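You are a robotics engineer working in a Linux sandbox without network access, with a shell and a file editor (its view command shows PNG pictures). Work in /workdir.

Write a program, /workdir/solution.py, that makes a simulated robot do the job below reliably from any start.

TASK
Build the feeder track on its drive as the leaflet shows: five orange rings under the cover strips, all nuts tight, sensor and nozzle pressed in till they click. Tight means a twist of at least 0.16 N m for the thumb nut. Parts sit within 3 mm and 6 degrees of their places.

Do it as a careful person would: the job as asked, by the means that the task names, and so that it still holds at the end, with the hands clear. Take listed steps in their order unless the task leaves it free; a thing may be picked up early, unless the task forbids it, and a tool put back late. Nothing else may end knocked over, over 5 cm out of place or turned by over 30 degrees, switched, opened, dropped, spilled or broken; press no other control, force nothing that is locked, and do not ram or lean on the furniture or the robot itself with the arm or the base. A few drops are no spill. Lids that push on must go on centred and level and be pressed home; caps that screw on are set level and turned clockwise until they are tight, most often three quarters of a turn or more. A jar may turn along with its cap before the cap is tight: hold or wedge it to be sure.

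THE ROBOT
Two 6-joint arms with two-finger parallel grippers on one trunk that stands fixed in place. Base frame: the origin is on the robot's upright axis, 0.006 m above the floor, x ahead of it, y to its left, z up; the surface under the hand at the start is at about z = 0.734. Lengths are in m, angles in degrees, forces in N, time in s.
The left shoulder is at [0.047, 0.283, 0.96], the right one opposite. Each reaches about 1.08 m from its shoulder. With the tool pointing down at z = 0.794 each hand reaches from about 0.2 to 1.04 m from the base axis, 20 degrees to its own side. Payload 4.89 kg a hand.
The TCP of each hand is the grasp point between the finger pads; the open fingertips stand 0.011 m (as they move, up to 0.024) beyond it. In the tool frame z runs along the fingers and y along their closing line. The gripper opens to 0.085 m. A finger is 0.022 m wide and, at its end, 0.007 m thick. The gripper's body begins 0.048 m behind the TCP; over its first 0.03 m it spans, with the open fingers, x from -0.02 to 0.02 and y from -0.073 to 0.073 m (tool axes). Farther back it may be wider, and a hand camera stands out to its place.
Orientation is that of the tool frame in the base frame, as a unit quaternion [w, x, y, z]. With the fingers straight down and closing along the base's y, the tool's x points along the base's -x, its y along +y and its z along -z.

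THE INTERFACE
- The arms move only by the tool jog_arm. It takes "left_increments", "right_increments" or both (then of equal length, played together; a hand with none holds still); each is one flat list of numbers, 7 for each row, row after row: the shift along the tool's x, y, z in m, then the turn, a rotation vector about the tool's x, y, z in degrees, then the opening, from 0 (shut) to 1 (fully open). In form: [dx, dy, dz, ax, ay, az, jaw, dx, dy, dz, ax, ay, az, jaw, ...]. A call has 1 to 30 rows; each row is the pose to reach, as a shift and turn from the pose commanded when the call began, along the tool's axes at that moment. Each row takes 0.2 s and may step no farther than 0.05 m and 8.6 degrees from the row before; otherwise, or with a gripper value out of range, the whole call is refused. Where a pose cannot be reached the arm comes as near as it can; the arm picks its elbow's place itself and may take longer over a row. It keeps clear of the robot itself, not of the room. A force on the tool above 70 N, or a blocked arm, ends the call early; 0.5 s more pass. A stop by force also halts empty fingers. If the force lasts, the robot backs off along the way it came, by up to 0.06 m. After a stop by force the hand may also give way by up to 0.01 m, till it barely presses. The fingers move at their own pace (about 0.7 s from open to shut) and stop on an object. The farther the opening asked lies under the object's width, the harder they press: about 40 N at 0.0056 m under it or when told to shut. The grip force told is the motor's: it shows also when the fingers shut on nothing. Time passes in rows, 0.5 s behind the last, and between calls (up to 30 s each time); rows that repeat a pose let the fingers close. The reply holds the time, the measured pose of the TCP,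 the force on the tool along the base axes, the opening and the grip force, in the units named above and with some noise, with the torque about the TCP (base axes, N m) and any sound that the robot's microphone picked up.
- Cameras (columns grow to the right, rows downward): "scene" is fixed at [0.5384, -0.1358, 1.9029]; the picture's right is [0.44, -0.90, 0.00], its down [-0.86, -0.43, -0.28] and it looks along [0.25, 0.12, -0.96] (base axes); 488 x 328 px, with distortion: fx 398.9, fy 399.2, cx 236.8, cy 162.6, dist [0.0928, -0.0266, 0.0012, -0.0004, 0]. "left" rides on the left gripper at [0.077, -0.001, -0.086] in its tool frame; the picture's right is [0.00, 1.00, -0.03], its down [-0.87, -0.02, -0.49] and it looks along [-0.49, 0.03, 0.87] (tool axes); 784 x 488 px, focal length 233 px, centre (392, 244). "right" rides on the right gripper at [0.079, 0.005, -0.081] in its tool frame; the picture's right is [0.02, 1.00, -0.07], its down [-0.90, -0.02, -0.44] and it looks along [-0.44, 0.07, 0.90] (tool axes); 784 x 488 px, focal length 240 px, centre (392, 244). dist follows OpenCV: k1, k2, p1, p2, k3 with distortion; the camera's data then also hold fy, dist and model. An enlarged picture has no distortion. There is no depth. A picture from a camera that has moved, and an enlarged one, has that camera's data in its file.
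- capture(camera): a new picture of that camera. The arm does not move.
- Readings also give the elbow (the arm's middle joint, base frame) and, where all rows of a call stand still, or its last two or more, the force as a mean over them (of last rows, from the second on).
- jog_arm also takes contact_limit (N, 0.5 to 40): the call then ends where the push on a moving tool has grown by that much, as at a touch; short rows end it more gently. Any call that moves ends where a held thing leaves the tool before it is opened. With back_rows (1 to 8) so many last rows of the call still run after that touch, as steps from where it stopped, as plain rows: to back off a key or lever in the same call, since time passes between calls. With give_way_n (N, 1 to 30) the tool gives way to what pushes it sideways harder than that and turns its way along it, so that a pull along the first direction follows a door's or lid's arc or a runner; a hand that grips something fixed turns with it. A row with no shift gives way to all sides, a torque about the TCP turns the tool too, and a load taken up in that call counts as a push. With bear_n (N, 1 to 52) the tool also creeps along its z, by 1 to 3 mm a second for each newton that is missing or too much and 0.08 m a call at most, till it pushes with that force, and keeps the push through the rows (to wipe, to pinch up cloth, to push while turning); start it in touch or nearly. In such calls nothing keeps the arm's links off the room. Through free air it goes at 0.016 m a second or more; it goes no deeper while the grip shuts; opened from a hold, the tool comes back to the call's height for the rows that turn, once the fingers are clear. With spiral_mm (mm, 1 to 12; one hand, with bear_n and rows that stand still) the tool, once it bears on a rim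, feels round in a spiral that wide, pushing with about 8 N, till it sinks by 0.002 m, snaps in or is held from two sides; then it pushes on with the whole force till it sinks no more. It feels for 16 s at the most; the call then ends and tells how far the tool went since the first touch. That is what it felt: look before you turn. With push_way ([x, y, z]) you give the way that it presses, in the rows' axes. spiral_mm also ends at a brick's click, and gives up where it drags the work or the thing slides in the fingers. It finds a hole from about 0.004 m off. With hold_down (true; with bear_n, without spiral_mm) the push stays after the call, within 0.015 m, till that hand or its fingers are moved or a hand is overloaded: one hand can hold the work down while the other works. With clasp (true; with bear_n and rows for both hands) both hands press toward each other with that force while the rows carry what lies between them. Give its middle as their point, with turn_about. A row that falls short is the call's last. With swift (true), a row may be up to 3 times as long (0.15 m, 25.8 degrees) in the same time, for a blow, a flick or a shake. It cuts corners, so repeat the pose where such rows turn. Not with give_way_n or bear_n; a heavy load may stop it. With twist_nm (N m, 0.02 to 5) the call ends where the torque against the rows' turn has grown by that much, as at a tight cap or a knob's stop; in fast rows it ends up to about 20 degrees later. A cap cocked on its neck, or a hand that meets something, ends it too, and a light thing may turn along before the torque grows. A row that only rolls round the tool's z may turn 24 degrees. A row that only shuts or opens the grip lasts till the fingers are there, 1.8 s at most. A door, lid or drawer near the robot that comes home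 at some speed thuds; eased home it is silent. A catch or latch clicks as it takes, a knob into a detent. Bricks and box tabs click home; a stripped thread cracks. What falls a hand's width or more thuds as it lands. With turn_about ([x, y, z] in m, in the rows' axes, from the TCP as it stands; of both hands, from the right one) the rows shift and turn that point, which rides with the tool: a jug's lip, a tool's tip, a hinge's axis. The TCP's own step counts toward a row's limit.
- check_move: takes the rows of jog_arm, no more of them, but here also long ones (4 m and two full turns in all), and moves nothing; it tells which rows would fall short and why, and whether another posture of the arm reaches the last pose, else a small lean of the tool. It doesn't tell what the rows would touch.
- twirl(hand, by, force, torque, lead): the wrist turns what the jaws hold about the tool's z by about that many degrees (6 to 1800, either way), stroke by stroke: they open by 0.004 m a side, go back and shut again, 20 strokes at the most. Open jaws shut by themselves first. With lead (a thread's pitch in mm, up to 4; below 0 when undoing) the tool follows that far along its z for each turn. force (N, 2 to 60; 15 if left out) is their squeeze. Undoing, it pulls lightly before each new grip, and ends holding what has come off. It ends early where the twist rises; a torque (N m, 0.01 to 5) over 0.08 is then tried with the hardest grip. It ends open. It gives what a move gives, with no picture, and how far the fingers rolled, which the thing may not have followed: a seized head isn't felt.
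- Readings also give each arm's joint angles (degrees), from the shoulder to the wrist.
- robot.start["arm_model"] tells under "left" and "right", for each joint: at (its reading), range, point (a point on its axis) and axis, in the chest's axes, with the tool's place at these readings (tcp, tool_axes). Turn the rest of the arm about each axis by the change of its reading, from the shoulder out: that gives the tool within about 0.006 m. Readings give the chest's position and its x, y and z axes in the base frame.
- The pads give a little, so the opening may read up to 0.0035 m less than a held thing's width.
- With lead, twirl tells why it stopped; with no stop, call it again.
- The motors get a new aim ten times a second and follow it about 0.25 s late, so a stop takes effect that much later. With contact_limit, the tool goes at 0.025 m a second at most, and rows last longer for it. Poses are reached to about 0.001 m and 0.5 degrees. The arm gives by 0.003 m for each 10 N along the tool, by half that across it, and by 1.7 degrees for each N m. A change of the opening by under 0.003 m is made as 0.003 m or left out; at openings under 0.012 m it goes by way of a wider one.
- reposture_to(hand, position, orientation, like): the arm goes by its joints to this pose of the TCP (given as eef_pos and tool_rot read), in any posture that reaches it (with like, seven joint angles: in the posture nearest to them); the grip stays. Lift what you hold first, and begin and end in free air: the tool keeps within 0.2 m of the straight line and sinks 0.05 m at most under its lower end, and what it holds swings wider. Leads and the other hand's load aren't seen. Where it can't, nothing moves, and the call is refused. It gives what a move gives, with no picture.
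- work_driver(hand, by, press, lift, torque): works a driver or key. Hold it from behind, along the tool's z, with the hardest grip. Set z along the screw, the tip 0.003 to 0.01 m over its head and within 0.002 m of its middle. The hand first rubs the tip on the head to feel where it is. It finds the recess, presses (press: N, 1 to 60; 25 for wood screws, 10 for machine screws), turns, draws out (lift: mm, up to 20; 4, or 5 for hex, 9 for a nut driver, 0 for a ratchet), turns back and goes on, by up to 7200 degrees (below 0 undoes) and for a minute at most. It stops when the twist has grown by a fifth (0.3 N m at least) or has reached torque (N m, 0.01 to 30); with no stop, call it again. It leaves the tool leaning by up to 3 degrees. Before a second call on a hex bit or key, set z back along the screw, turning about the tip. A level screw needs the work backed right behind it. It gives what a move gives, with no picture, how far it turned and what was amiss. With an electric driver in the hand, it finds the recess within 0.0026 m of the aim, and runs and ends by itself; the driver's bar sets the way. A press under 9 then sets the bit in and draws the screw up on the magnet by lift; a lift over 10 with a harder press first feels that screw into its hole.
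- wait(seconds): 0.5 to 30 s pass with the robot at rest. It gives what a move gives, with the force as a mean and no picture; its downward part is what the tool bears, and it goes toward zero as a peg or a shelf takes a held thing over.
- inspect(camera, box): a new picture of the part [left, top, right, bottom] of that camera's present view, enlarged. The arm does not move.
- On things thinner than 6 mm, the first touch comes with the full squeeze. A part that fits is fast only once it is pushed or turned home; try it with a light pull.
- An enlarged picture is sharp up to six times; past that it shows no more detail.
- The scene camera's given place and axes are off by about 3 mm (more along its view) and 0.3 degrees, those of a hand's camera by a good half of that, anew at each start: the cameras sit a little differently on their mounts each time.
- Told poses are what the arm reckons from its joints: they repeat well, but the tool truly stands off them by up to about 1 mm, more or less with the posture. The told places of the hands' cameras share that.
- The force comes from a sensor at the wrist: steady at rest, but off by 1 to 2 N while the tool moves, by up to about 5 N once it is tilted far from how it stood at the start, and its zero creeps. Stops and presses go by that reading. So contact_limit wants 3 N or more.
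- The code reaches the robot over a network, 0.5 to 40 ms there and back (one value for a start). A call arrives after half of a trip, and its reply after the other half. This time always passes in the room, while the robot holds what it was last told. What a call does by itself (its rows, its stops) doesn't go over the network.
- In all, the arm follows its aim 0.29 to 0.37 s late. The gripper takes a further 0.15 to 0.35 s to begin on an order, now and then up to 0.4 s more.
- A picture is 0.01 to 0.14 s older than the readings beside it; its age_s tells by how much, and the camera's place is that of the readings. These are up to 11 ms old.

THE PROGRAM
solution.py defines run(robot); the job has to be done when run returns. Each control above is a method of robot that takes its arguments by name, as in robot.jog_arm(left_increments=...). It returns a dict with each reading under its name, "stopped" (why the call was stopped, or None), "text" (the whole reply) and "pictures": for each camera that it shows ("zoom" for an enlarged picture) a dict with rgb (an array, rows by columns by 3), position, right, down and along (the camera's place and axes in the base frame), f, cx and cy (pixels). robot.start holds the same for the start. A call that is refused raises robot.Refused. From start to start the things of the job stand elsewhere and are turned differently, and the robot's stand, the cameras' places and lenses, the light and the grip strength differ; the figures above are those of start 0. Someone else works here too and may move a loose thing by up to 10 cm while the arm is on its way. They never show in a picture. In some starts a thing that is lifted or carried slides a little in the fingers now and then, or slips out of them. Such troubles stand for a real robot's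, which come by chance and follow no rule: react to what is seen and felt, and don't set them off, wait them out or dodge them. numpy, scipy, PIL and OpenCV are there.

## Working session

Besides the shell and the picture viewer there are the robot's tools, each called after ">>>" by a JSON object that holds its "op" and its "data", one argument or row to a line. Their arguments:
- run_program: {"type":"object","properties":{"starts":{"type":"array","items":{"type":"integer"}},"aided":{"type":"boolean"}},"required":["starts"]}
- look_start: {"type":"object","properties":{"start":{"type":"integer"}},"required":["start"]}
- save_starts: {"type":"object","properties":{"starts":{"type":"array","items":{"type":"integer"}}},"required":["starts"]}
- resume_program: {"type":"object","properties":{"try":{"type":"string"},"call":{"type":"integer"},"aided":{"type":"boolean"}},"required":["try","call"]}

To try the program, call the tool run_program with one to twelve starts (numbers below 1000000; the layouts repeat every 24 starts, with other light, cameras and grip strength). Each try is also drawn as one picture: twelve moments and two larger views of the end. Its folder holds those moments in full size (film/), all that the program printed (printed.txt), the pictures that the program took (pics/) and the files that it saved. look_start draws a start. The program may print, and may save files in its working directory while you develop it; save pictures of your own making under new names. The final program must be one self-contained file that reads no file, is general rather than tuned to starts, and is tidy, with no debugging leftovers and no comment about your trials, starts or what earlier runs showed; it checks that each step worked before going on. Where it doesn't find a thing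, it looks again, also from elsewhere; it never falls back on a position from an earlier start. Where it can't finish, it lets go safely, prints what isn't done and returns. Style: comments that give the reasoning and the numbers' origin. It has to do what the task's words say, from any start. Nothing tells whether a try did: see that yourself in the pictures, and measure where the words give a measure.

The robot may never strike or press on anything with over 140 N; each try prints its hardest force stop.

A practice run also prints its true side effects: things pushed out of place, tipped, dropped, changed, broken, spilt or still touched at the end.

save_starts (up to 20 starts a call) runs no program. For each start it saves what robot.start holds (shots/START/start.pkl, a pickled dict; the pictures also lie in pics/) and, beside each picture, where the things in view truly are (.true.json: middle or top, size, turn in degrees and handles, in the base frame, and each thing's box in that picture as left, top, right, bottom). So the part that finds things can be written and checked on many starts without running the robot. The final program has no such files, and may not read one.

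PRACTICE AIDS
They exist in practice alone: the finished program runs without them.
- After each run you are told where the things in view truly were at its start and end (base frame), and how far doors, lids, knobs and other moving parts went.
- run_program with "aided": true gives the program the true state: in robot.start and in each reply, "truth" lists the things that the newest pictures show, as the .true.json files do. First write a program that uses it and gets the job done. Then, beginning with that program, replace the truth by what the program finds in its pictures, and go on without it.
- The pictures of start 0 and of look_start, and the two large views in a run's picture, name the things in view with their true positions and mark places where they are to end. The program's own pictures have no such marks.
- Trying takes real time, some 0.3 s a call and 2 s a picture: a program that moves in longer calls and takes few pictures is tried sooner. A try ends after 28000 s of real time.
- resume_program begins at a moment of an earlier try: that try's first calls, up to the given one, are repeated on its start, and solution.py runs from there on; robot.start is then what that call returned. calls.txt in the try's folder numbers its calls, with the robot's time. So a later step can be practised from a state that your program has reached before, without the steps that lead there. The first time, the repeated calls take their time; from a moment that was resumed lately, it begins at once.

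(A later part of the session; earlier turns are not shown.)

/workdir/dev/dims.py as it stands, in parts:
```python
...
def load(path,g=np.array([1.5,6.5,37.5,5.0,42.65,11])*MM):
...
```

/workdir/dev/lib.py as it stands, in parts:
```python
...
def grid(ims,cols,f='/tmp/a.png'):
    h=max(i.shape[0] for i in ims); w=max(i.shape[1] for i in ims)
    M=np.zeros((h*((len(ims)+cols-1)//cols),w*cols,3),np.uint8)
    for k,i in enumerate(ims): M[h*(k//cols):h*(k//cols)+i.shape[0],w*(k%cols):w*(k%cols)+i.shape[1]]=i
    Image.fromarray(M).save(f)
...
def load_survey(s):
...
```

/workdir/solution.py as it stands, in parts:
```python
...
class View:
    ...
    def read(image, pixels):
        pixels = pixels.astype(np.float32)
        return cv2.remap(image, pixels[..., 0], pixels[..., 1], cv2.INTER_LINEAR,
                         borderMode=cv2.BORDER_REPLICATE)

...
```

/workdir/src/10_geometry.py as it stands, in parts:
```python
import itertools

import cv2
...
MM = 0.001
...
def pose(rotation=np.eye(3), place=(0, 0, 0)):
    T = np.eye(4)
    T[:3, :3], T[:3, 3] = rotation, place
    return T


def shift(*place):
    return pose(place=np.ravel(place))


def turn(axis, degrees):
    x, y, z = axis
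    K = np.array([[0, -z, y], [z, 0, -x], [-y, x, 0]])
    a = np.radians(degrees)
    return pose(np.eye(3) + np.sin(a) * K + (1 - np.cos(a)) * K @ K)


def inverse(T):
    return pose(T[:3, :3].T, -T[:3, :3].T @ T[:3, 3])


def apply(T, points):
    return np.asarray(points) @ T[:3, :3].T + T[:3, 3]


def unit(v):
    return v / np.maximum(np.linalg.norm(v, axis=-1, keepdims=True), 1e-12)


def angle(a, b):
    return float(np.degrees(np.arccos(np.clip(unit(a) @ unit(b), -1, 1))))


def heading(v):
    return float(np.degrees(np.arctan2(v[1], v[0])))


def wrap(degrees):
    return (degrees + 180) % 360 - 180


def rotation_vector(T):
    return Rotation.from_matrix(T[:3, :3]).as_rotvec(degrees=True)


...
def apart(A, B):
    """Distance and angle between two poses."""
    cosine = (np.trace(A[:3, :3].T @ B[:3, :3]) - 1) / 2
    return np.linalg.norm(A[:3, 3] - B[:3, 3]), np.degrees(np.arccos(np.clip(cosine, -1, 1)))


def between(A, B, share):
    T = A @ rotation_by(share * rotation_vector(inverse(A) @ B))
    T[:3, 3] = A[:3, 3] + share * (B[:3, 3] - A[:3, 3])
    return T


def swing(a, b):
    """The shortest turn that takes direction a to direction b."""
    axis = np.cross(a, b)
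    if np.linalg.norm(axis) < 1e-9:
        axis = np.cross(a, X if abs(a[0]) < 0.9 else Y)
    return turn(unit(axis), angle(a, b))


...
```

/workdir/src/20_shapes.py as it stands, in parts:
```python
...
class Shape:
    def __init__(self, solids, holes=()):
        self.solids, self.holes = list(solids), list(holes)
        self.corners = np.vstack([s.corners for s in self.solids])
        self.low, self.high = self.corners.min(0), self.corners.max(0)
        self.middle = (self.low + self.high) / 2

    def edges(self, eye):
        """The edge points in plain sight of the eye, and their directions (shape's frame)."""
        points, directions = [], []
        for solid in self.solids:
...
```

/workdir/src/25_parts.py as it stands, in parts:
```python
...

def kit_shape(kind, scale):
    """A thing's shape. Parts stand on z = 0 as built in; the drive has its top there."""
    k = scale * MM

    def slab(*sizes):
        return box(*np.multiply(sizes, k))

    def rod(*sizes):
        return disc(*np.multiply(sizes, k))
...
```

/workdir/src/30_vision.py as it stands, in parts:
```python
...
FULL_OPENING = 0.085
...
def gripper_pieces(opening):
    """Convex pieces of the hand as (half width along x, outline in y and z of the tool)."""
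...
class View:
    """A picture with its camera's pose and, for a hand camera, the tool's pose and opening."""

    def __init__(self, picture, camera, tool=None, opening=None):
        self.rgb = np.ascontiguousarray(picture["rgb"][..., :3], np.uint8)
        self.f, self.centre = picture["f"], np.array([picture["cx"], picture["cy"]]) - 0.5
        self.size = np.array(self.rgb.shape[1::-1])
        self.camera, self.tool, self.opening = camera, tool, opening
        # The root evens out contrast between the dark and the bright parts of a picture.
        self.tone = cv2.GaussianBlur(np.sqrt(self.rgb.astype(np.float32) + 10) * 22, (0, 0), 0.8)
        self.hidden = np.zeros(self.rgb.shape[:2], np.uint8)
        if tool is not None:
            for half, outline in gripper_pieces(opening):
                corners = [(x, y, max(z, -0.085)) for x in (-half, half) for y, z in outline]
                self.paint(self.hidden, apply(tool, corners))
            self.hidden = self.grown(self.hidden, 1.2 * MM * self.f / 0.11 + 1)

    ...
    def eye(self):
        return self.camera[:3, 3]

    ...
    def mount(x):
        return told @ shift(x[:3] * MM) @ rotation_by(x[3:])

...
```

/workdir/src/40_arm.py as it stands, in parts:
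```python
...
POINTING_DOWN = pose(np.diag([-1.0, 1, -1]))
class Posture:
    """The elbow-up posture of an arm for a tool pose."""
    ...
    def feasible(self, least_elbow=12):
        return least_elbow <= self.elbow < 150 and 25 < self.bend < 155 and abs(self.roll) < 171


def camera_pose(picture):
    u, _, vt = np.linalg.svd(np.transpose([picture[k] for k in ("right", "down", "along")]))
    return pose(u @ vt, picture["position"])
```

View /workdir/start0/pics/000_scene.png

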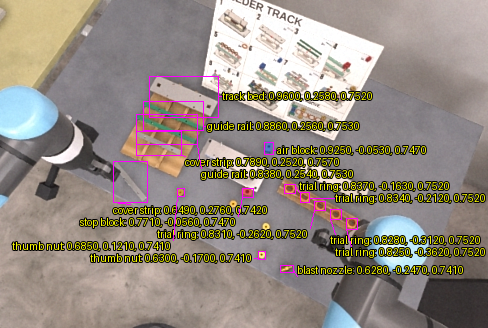

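```bash
cd /workdir && tail -45 solution.py && cat runs/007_start0/calls.txt | head -20; ls runs; cat > /tmp/v.py <<'E'
exec(open('/workdir/dev/lib.py').read())
V=load_survey(0)
grid([cv2.resize(v.rgb,None,fx=0.62,fy=0.62,interpolation=cv2.INTER_AREA) for v in V['survey']],3)
E
python3 /tmp/v.py
```

```text
        self.outward = flip[:3, :3] @ base[:, 0]

    def feasible(self, least_elbow=12):
        return least_elbow <= self.elbow < 150 and 25 < self.bend < 155 and abs(self.roll) < 171


def camera_pose(picture):
    u, _, vt = np.linalg.svd(np.transpose([picture[k] for k in ("right", "down", "along")]))
    return pose(u @ vt, picture["position"])
class Hand0:
    def __init__(s,robot,side):
        s.robot,s.side=robot,side; s.note(robot.start); s.aim=s.pose.copy(); s.jaw=0.085
        s.told=inverse(s.pose)@camera_pose(robot.start['pictures'][side])
    def note(s,r):
        w,x,y,z=r[s.side+'_tool_rot']; s.pose=pose(Rotation.from_quat([x,y,z,w]).as_matrix(),r[s.side+'_eef_pos']); s.r=r
    def play(s,poses,**kw):
        for k in range(0,len(poses),30):
            rows=[]
            for T in poses[k:k+30]:
                D=inverse(s.aim)@T; rows+=[*D[:3,3],*rotation_vector(D),s.jaw/0.085]
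            s.note(s.robot.jog_arm(**{s.side+'_increments':[float(v) for v in rows]},**kw)); s.aim=T
        return s.r
    def go(s,T,step=0.04,**kw):
        d,a=apart(s.aim,T); n=int(max(d/step,a/8))+1
        return s.play([between(s.aim,T,(i+1)/n) for i in range(n)],**kw)
    def zoom(s,local,z):
        pic=s.robot.start['pictures'][s.side]; p=apply(inverse(s.told),local); c=pic['f']*p[:2]/p[2]+[392,244]
        w,h=784/z,488/z
        l=min(max(c[0]-w/2,0),784-w); t=min(max(c[1]-h/2,0),488-h)
        return s.robot.inspect(camera=s.side,box=[int(l),int(t),int(l+w),int(t+h)])['pictures']['zoom']
import pickle
def run(robot):
    H={s:Hand0(robot,s) for s in ('left','right')}
    out=[]
    for s,k in (('left',1),('right',-1)):
        H[s].go(shift(0.62,0.5*k,1.0)@POINTING_DOWN)
    for s,k in (('left',1),('right',-1)):
        h=H[s]
        for y in (-1,1): out.append(('finger',s,h.zoom([0,y*0.045,-0.005],3.5)))
        for x,y in ((0.66,0.52),(0.87,0.52),(0.87,0.29),(0.83,0.06),(0.66,0.06),(0.66,0.29)):
            h.go(shift(x,y*k,1.0)@POINTING_DOWN); robot.wait(seconds=0.5)
            out.append(('survey',s,h.zoom([0.03,0,0.25],1.7)))
            if x==0.83: out.append(('wide',s,robot.capture(camera=s)['pictures'][s]))
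        h.go(shift(0.62,0.5*k,1.0)@POINTING_DOWN)
    pickle.dump((robot.start,out),open('survey.pkl','wb'))
1 2.3 s jog_arm
2 4.2 s jog_arm
3 4.2 s inspect
4 4.2 s inspect
5 5.2 s jog_arm
6 6.2 s wait
7 6.2 s inspect
8 8.1 s jog_arm
9 9.1 s wait
10 9.1 s inspect
11 11.0 s jog_arm
12 12.0 s wait
13 12.0 s inspect
14 14.0 s jog_arm
15 15.0 s wait
16 15.0 s inspect
17 15.0 s capture
18 16.7 s jog_arm
19 17.7 s wait
20 17.7 s inspect
002_start0
003_start0
005_start0
006_start0
007_start0
007_start1
007_start10
007_start11
007_start2
007_start3
007_start4
007_start5
007_start6
007_start7
007_start8
007_start9
```

View /tmp/a.png

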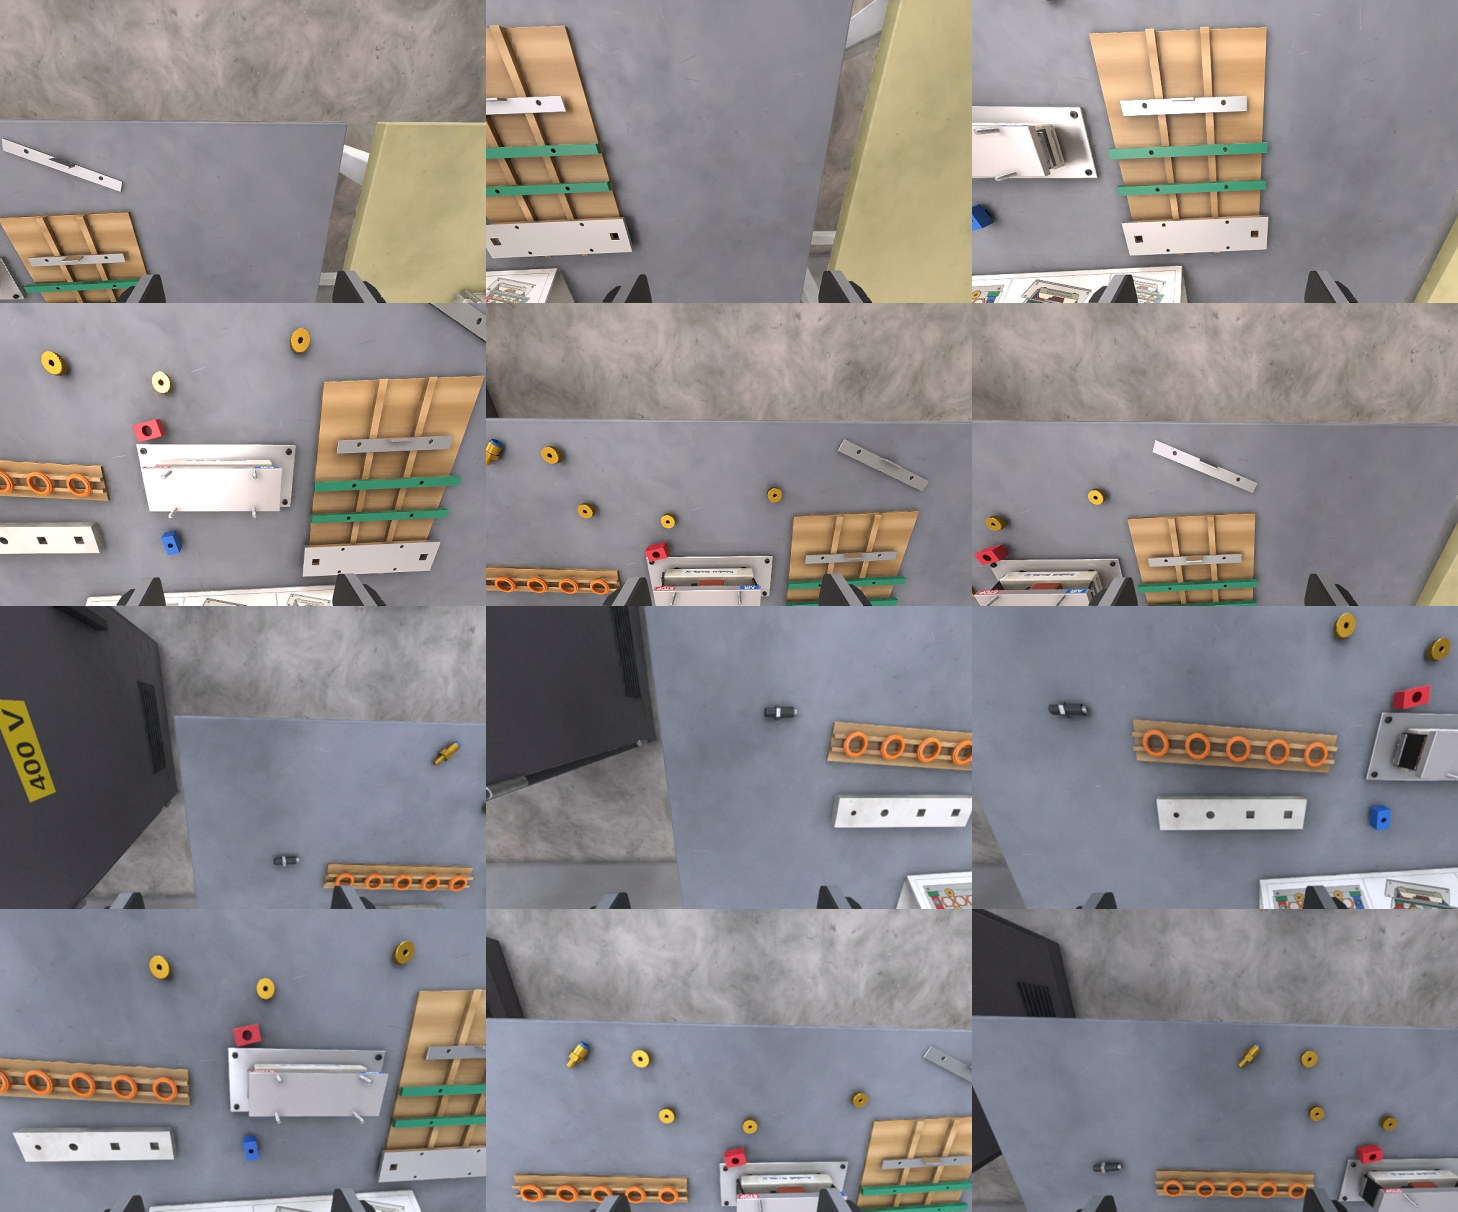

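```bash
cd /workdir && cat > src/35_relief.py <<'E'


# ----------------------------------------------------------------------------------------------
# What stands in the way
# ----------------------------------------------------------------------------------------------

class Thing:
    def __init__(self, kind, scale, T):
        self.kind, self.scale, self.T = kind, scale, T
        self.shape = kit_shape(kind, scale)

    @property
    def middle(self):
        return apply(self.T, self.shape.middle)

    @property
    def corners(self):
        return apply(self.T, self.shape.corners)

    def at(self, T):
        return Thing(self.kind, self.scale, T)


class Relief:
    """The height of the table and the things on it, each grown sideways by a margin."""

    CORNER, CELLS = np.array([0.2, -1.0]), np.array([1200, 2000])      # one cell a millimetre

    def __init__(self, table, things, margin):
        self.heights = np.full(self.CELLS[::-1], table, np.float32)
        solids = [apply(thing.T, solid.corners) for thing in things for solid in thing.shape.solids]
        for corners in sorted(solids, key=lambda c: c[:, 2].max()):
            hull = cv2.convexHull(np.round(8 * (corners[:, :2] - self.CORNER) / MM).astype(np.int32))
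            top = float(corners[:, 2].max())
            cv2.fillConvexPoly(self.heights, hull, top, shift=3)
            cv2.polylines(self.heights, [hull], True, top, max(round(2 * margin / MM), 1), shift=3)

    def under(self, points):
        cells = np.clip(np.round((points[..., :2] - self.CORNER) / MM).astype(int), 0, self.CELLS - 1)
        return self.heights[cells[..., 1], cells[..., 0]]

    def headroom(self, points):
        return float((points[:, 2] - self.under(points)).min())
E
python3 - <<'E'
import re
p='/workdir/src/25_parts.py'; s=open(p).read()
s=s.replace('def kit_shape(kind, scale):','@functools.lru_cache(None)\ndef kit_shape(kind, scale):')
open(p,'w').write(s)
p='/workdir/src/10_geometry.py'; s=open(p).read()
s=s.replace('import itertools\n','import functools\nimport itertools\n')
open(p,'w').write(s)
p='/workdir/src/40_arm.py'; s=open(p).read()
s+='''

def attitude(direction, yaw):
    """The tool pointing down and turned by yaw, then swung to point along the direction."""
    return swing(-Z, direction) @ turn(Z, yaw) @ POINTING_DOWN


def yaw_of(T):
    return heading((swing(T[:3, 2], -Z) @ T @ POINTING_DOWN)[:3, 0])


def leaning(way, degrees):
    """Straight down, leant toward a level direction."""
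    return np.sin(np.radians(degrees)) * way - np.cos(np.radians(degrees)) * Z


@functools.lru_cache(None)
def hand_skin(opening_mm):
    """Points on the fingers and on the rest of the hand with its camera, in the tool's frame."""
    def skin(half, outline, spacing, x=0.0):
        ring = np.vstack([np.linspace(a, b, int(np.hypot(*np.subtract(a, b)) / spacing) + 1, False)
                          for a, b in zip(outline, outline[1:] + outline[:1])])
        return np.array([(x + dx, y, z) for y, z in ring
                         for dx in np.linspace(-half, half, int(2 * half / spacing) + 2)])

    pieces = gripper_pieces(opening_mm * MM)
    fingers = [skin(half, outline, 4 * MM) for half, outline in pieces if half < 0.012]
    rest = [skin(half, outline, 12 * MM) for half, outline in pieces if half >= 0.012]
    camera = [(-0.028, -0.068), (-0.028, -0.13), (0.028, -0.13), (0.028, -0.068)]
    return np.vstack(fingers), np.vstack(rest + [skin(0.034, camera, 12 * MM, 0.082)])


def arm_skin(side, T):
    """Points on the underside of the wrist and the forearm, whose housings are 60 mm in radius."""
    joints = [apply(T, [0, 0, -0.19]), *Posture(side, T).joints[::-1]]
    spine = np.vstack([np.linspace(a, b, 6) for a, b in zip(joints, joints[1:])])
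    ball = unit(np.array([(x, y, z) for x in (-1, 0, 1) for y in (-1, 0, 1) for z in (-1.5, -0.3)]))
    return (spine[:, None] + 0.06 * ball).reshape(-1, 3)


def paced(waypoints, stride):
    """Rows along a path, at most a stride and 8 degrees apart, with a soft start and end."""
    lengths = [max(d / stride, a / 8, 1e-6) for d, a in map(apart, waypoints, waypoints[1:])]
    marks = np.r_[0, np.cumsum(lengths)]
    count = np.arange(1, int(marks[-1]) + 4)
    speeds = np.minimum(np.minimum(count, count[::-1]) / 2.5, 1)
    places = np.interp(np.cumsum(speeds) / speeds.sum() * marks[-1], marks, np.arange(len(marks)))
    legs = np.minimum(places.astype(int), len(lengths) - 1)
    return [between(waypoints[k], waypoints[k + 1], at - k) for k, at in zip(legs, places)]


class Trouble(Exception):
    """A step did not work out."""


class Hand:
    """One arm with its gripper and camera. pose is what it reads, aim what it was last told."""

    def __init__(self, robot, side):
        self.robot, self.side = robot, side
        self.note(robot.start)
        self.aim, self.jaw = self.pose, FULL_OPENING
        self.lens = robot.start["pictures"][side]
        self.mount = self.told_mount = inverse(self.pose) @ camera_pose(self.lens)
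        self.load = None        # the thing in the fingers, posed in the tool's frame

    def note(self, reply):
        w, x, y, z = reply[self.side + "_tool_rot"]
        self.pose = pose(Rotation.from_quat([x, y, z, w]).as_matrix(), reply[self.side + "_eef_pos"])
        self.opening = reply[self.side + "_grip_width"]
        self.force = np.array(reply[self.side + "_contact_force"])
        self.moment = np.array(reply[self.side + "_moment"])
        self.reply = reply

    def play(self, rows, **options):
        """Runs poses as rows; tells whether they ran to their end."""
        for first in range(0, len(rows), 30):
            batch = rows[first:first + 30]
            numbers = [float(n) for step in inverse(self.aim) @ np.array(batch)
                       for n in (*step[:3, 3], *rotation_vector(step), self.jaw / FULL_OPENING)]
            self.note(self.robot.jog_arm(**{self.side + "_increments": numbers}, **options))
            self.aim = batch[-1]
            if self.reply["stopped"]:
                self.aim = self.pose
                return False
        return True

    def move(self, *waypoints, stride=0.04, **options):
        rows = paced([self.aim, *waypoints], stride)
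        return self.play(rows + rows[-1:], **options)

    def grip(self, opening):
        self.jaw = float(np.clip(opening, 0, FULL_OPENING))
        self.play([self.aim] * 2)

    def enlarge(self, points):
        """An enlarged picture that holds the points (tool frame) as far as the camera sees them."""
        size = np.array(self.lens["rgb"].shape[1::-1])
        local = apply(inverse(self.told_mount), points)
        pixels = self.lens["f"] * local[:, :2] / np.maximum(local[:, 2:], 0.005)
        pixels = np.clip(pixels + [self.lens["cx"], self.lens["cy"]], 0, size)
        half = size * max((np.ptp(pixels, axis=0) / size).max(), 1 / 6) / 2     # sharp up to 6 times
        middle = np.clip((pixels.min(0) + pixels.max(0)) / 2, half, size - half)
        corners = [int(round(n)) for n in (*(middle - half), *(middle + half))]
        return self.robot.inspect(camera=self.side, box=corners)["pictures"]["zoom"]

    def finger_pictures(self):
        return [self.enlarge([(x, y * side, z) for x in (-0.017, 0.017) for y in (0.035, 0.057)
                              for z in (-0.032, 0.017)]) for side in (-1, 1)]

    def view(self, points, margin):
        """A picture of the points (base frame) with a margin round them."""
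        around = margin * np.vstack([np.eye(3), -np.eye(3)])
        local = apply(inverse(self.pose), np.reshape(points, (-1, 1, 3)) + around).reshape(-1, 3)
        picture = self.enlarge(local)
        tool = camera_pose(picture) @ inverse(self.told_mount)
        return View(picture, tool @ self.mount, tool, self.opening, self.side)

    def reaches(self, T):
        return Posture(self.side, T).feasible()

    def within_reach(self, T):
        """The pose, drawn toward the shoulder until the elbow is bent by some 16 degrees."""
        for _ in range(3):
            posture = Posture(self.side, T)
            T = shift(-max(posture.stretch - 0.809, 0) * posture.outward) @ T
        return T

    def skin(self, T):
        points = list(hand_skin(round(max(self.jaw, self.opening) / MM)))
        if self.load:
            points.append(apply(self.load.T, self.load.shape.skin))
        return np.vstack([apply(T, np.vstack(points)), arm_skin(self.side, T)])

    def sweep(self, A, B):
        """Poses from A to B, turning the way round that keeps the wrist inside its range."""
        rolled = Posture(self.side, B).roll - Posture(self.side, A).roll
        yaw = yaw_of(A)
        by = min(wrap(yaw_of(B) - yaw) + np.array([-360, 0, 360]), key=lambda by: abs(by + rolled))
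        count = int(max(apart(A, B)[0] / 0.015, abs(by) / 7, angle(A[:3, 2], B[:3, 2]) / 4)) + 2
        return [shift(A[:3, 3] + share * (B[:3, 3] - A[:3, 3]))
                @ attitude(unit(A[:3, 2] + share * (B[:3, 2] - A[:3, 2])), yaw + share * by)
                for share in np.linspace(0, 1, count)]
'''
open(p,'w').write(s)
p='/workdir/src/30_vision.py'; s=open(p).read()
s=s.replace("tool=None, opening=None):","tool=None, opening=None, side=None):").replace("self.camera, self.tool, self.opening = camera, tool, opening","self.camera, self.tool, self.side = camera, tool, side")
open(p,'w').write(s)
p='/workdir/src/20_shapes.py'; s=open(p).read()
s=s.replace("""        self.middle = (self.low + self.high) / 2

""","""        self.middle = (self.low + self.high) / 2
        self.skin = np.vstack([self.corners] + [np.c_[s.rim, np.full(len(s.rim), z)]
                                                for s in self.solids for z in (s.z0, s.z1)])

""")
open(p,'w').write(s)
E
cat > dev/t_survey.py <<'E'

import pickle
def run(robot):
    H={s:Hand(robot,s) for s in ('left','right')}
    out=[]
    def go(h,T):
        if not h.move(*[h.within_reach(P) for P in h.sweep(h.aim,T)]): print('STOP',h.reply['stopped'])
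        d,a=apart(h.pose,h.aim)
        if d>0.002: print('off',d,a)
    for s,k in (('left',1),('right',-1)):
        go(H[s],shift(0.45,0.5*k,1.05)@POINTING_DOWN)
    for s,k in (('left',1),('right',-1)):
        h=H[s]
        for n,(x,y,yaw,lean) in enumerate(((0.66,0.48,0,0),(0.66,0.28,0,0),(0.66,0.09,0,0),(0.92,0.09,180,12),(0.92,0.28,180,12),(0.92,0.48,180,12))):
            if yaw:
                best=None
                for yw in sorted(range(-180,180,5),key=lambda a:-abs(a)):
                    R=attitude(leaning(X,lean),yw); T=h.within_reach(shift(np.array([x,y*k,1.08])-R[:3,:3]@h.mount[:3,3])@R)
                    if h.reaches(T): break
                if robot.start['time']==0 and 0: print(yw)
            else:
                R=attitude(leaning(X,-5),0); T=shift(np.array([x,y*k,1.08])-R[:3,:3]@h.mount[:3,3])@R
            go(h,T)
            if n in (1,2):
                for p in h.finger_pictures(): out.append(('finger',s,p))
            out.append(('survey',s,h.enlarge(np.array([[0.02,-0.32,0.26],[0.02,0.32,0.26],[0.16,0,0.26],[-0.17,0,0.26]]))))
        go(h,shift(0.45,0.5*k,1.05)@POINTING_DOWN)
    p=robot.inspect(camera='left',box=[300,50,400,400])['pictures']['zoom']; print(p['rgb'].shape,p['f'],p['cx'],p['cy'])
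    pickle.dump((robot.start,out),open('survey.pkl','wb'))
E
cat src/*.py dev/t_survey.py > solution.py; python3 -c "exec(open('solution.py').read())"
```

```text
(no output)
```

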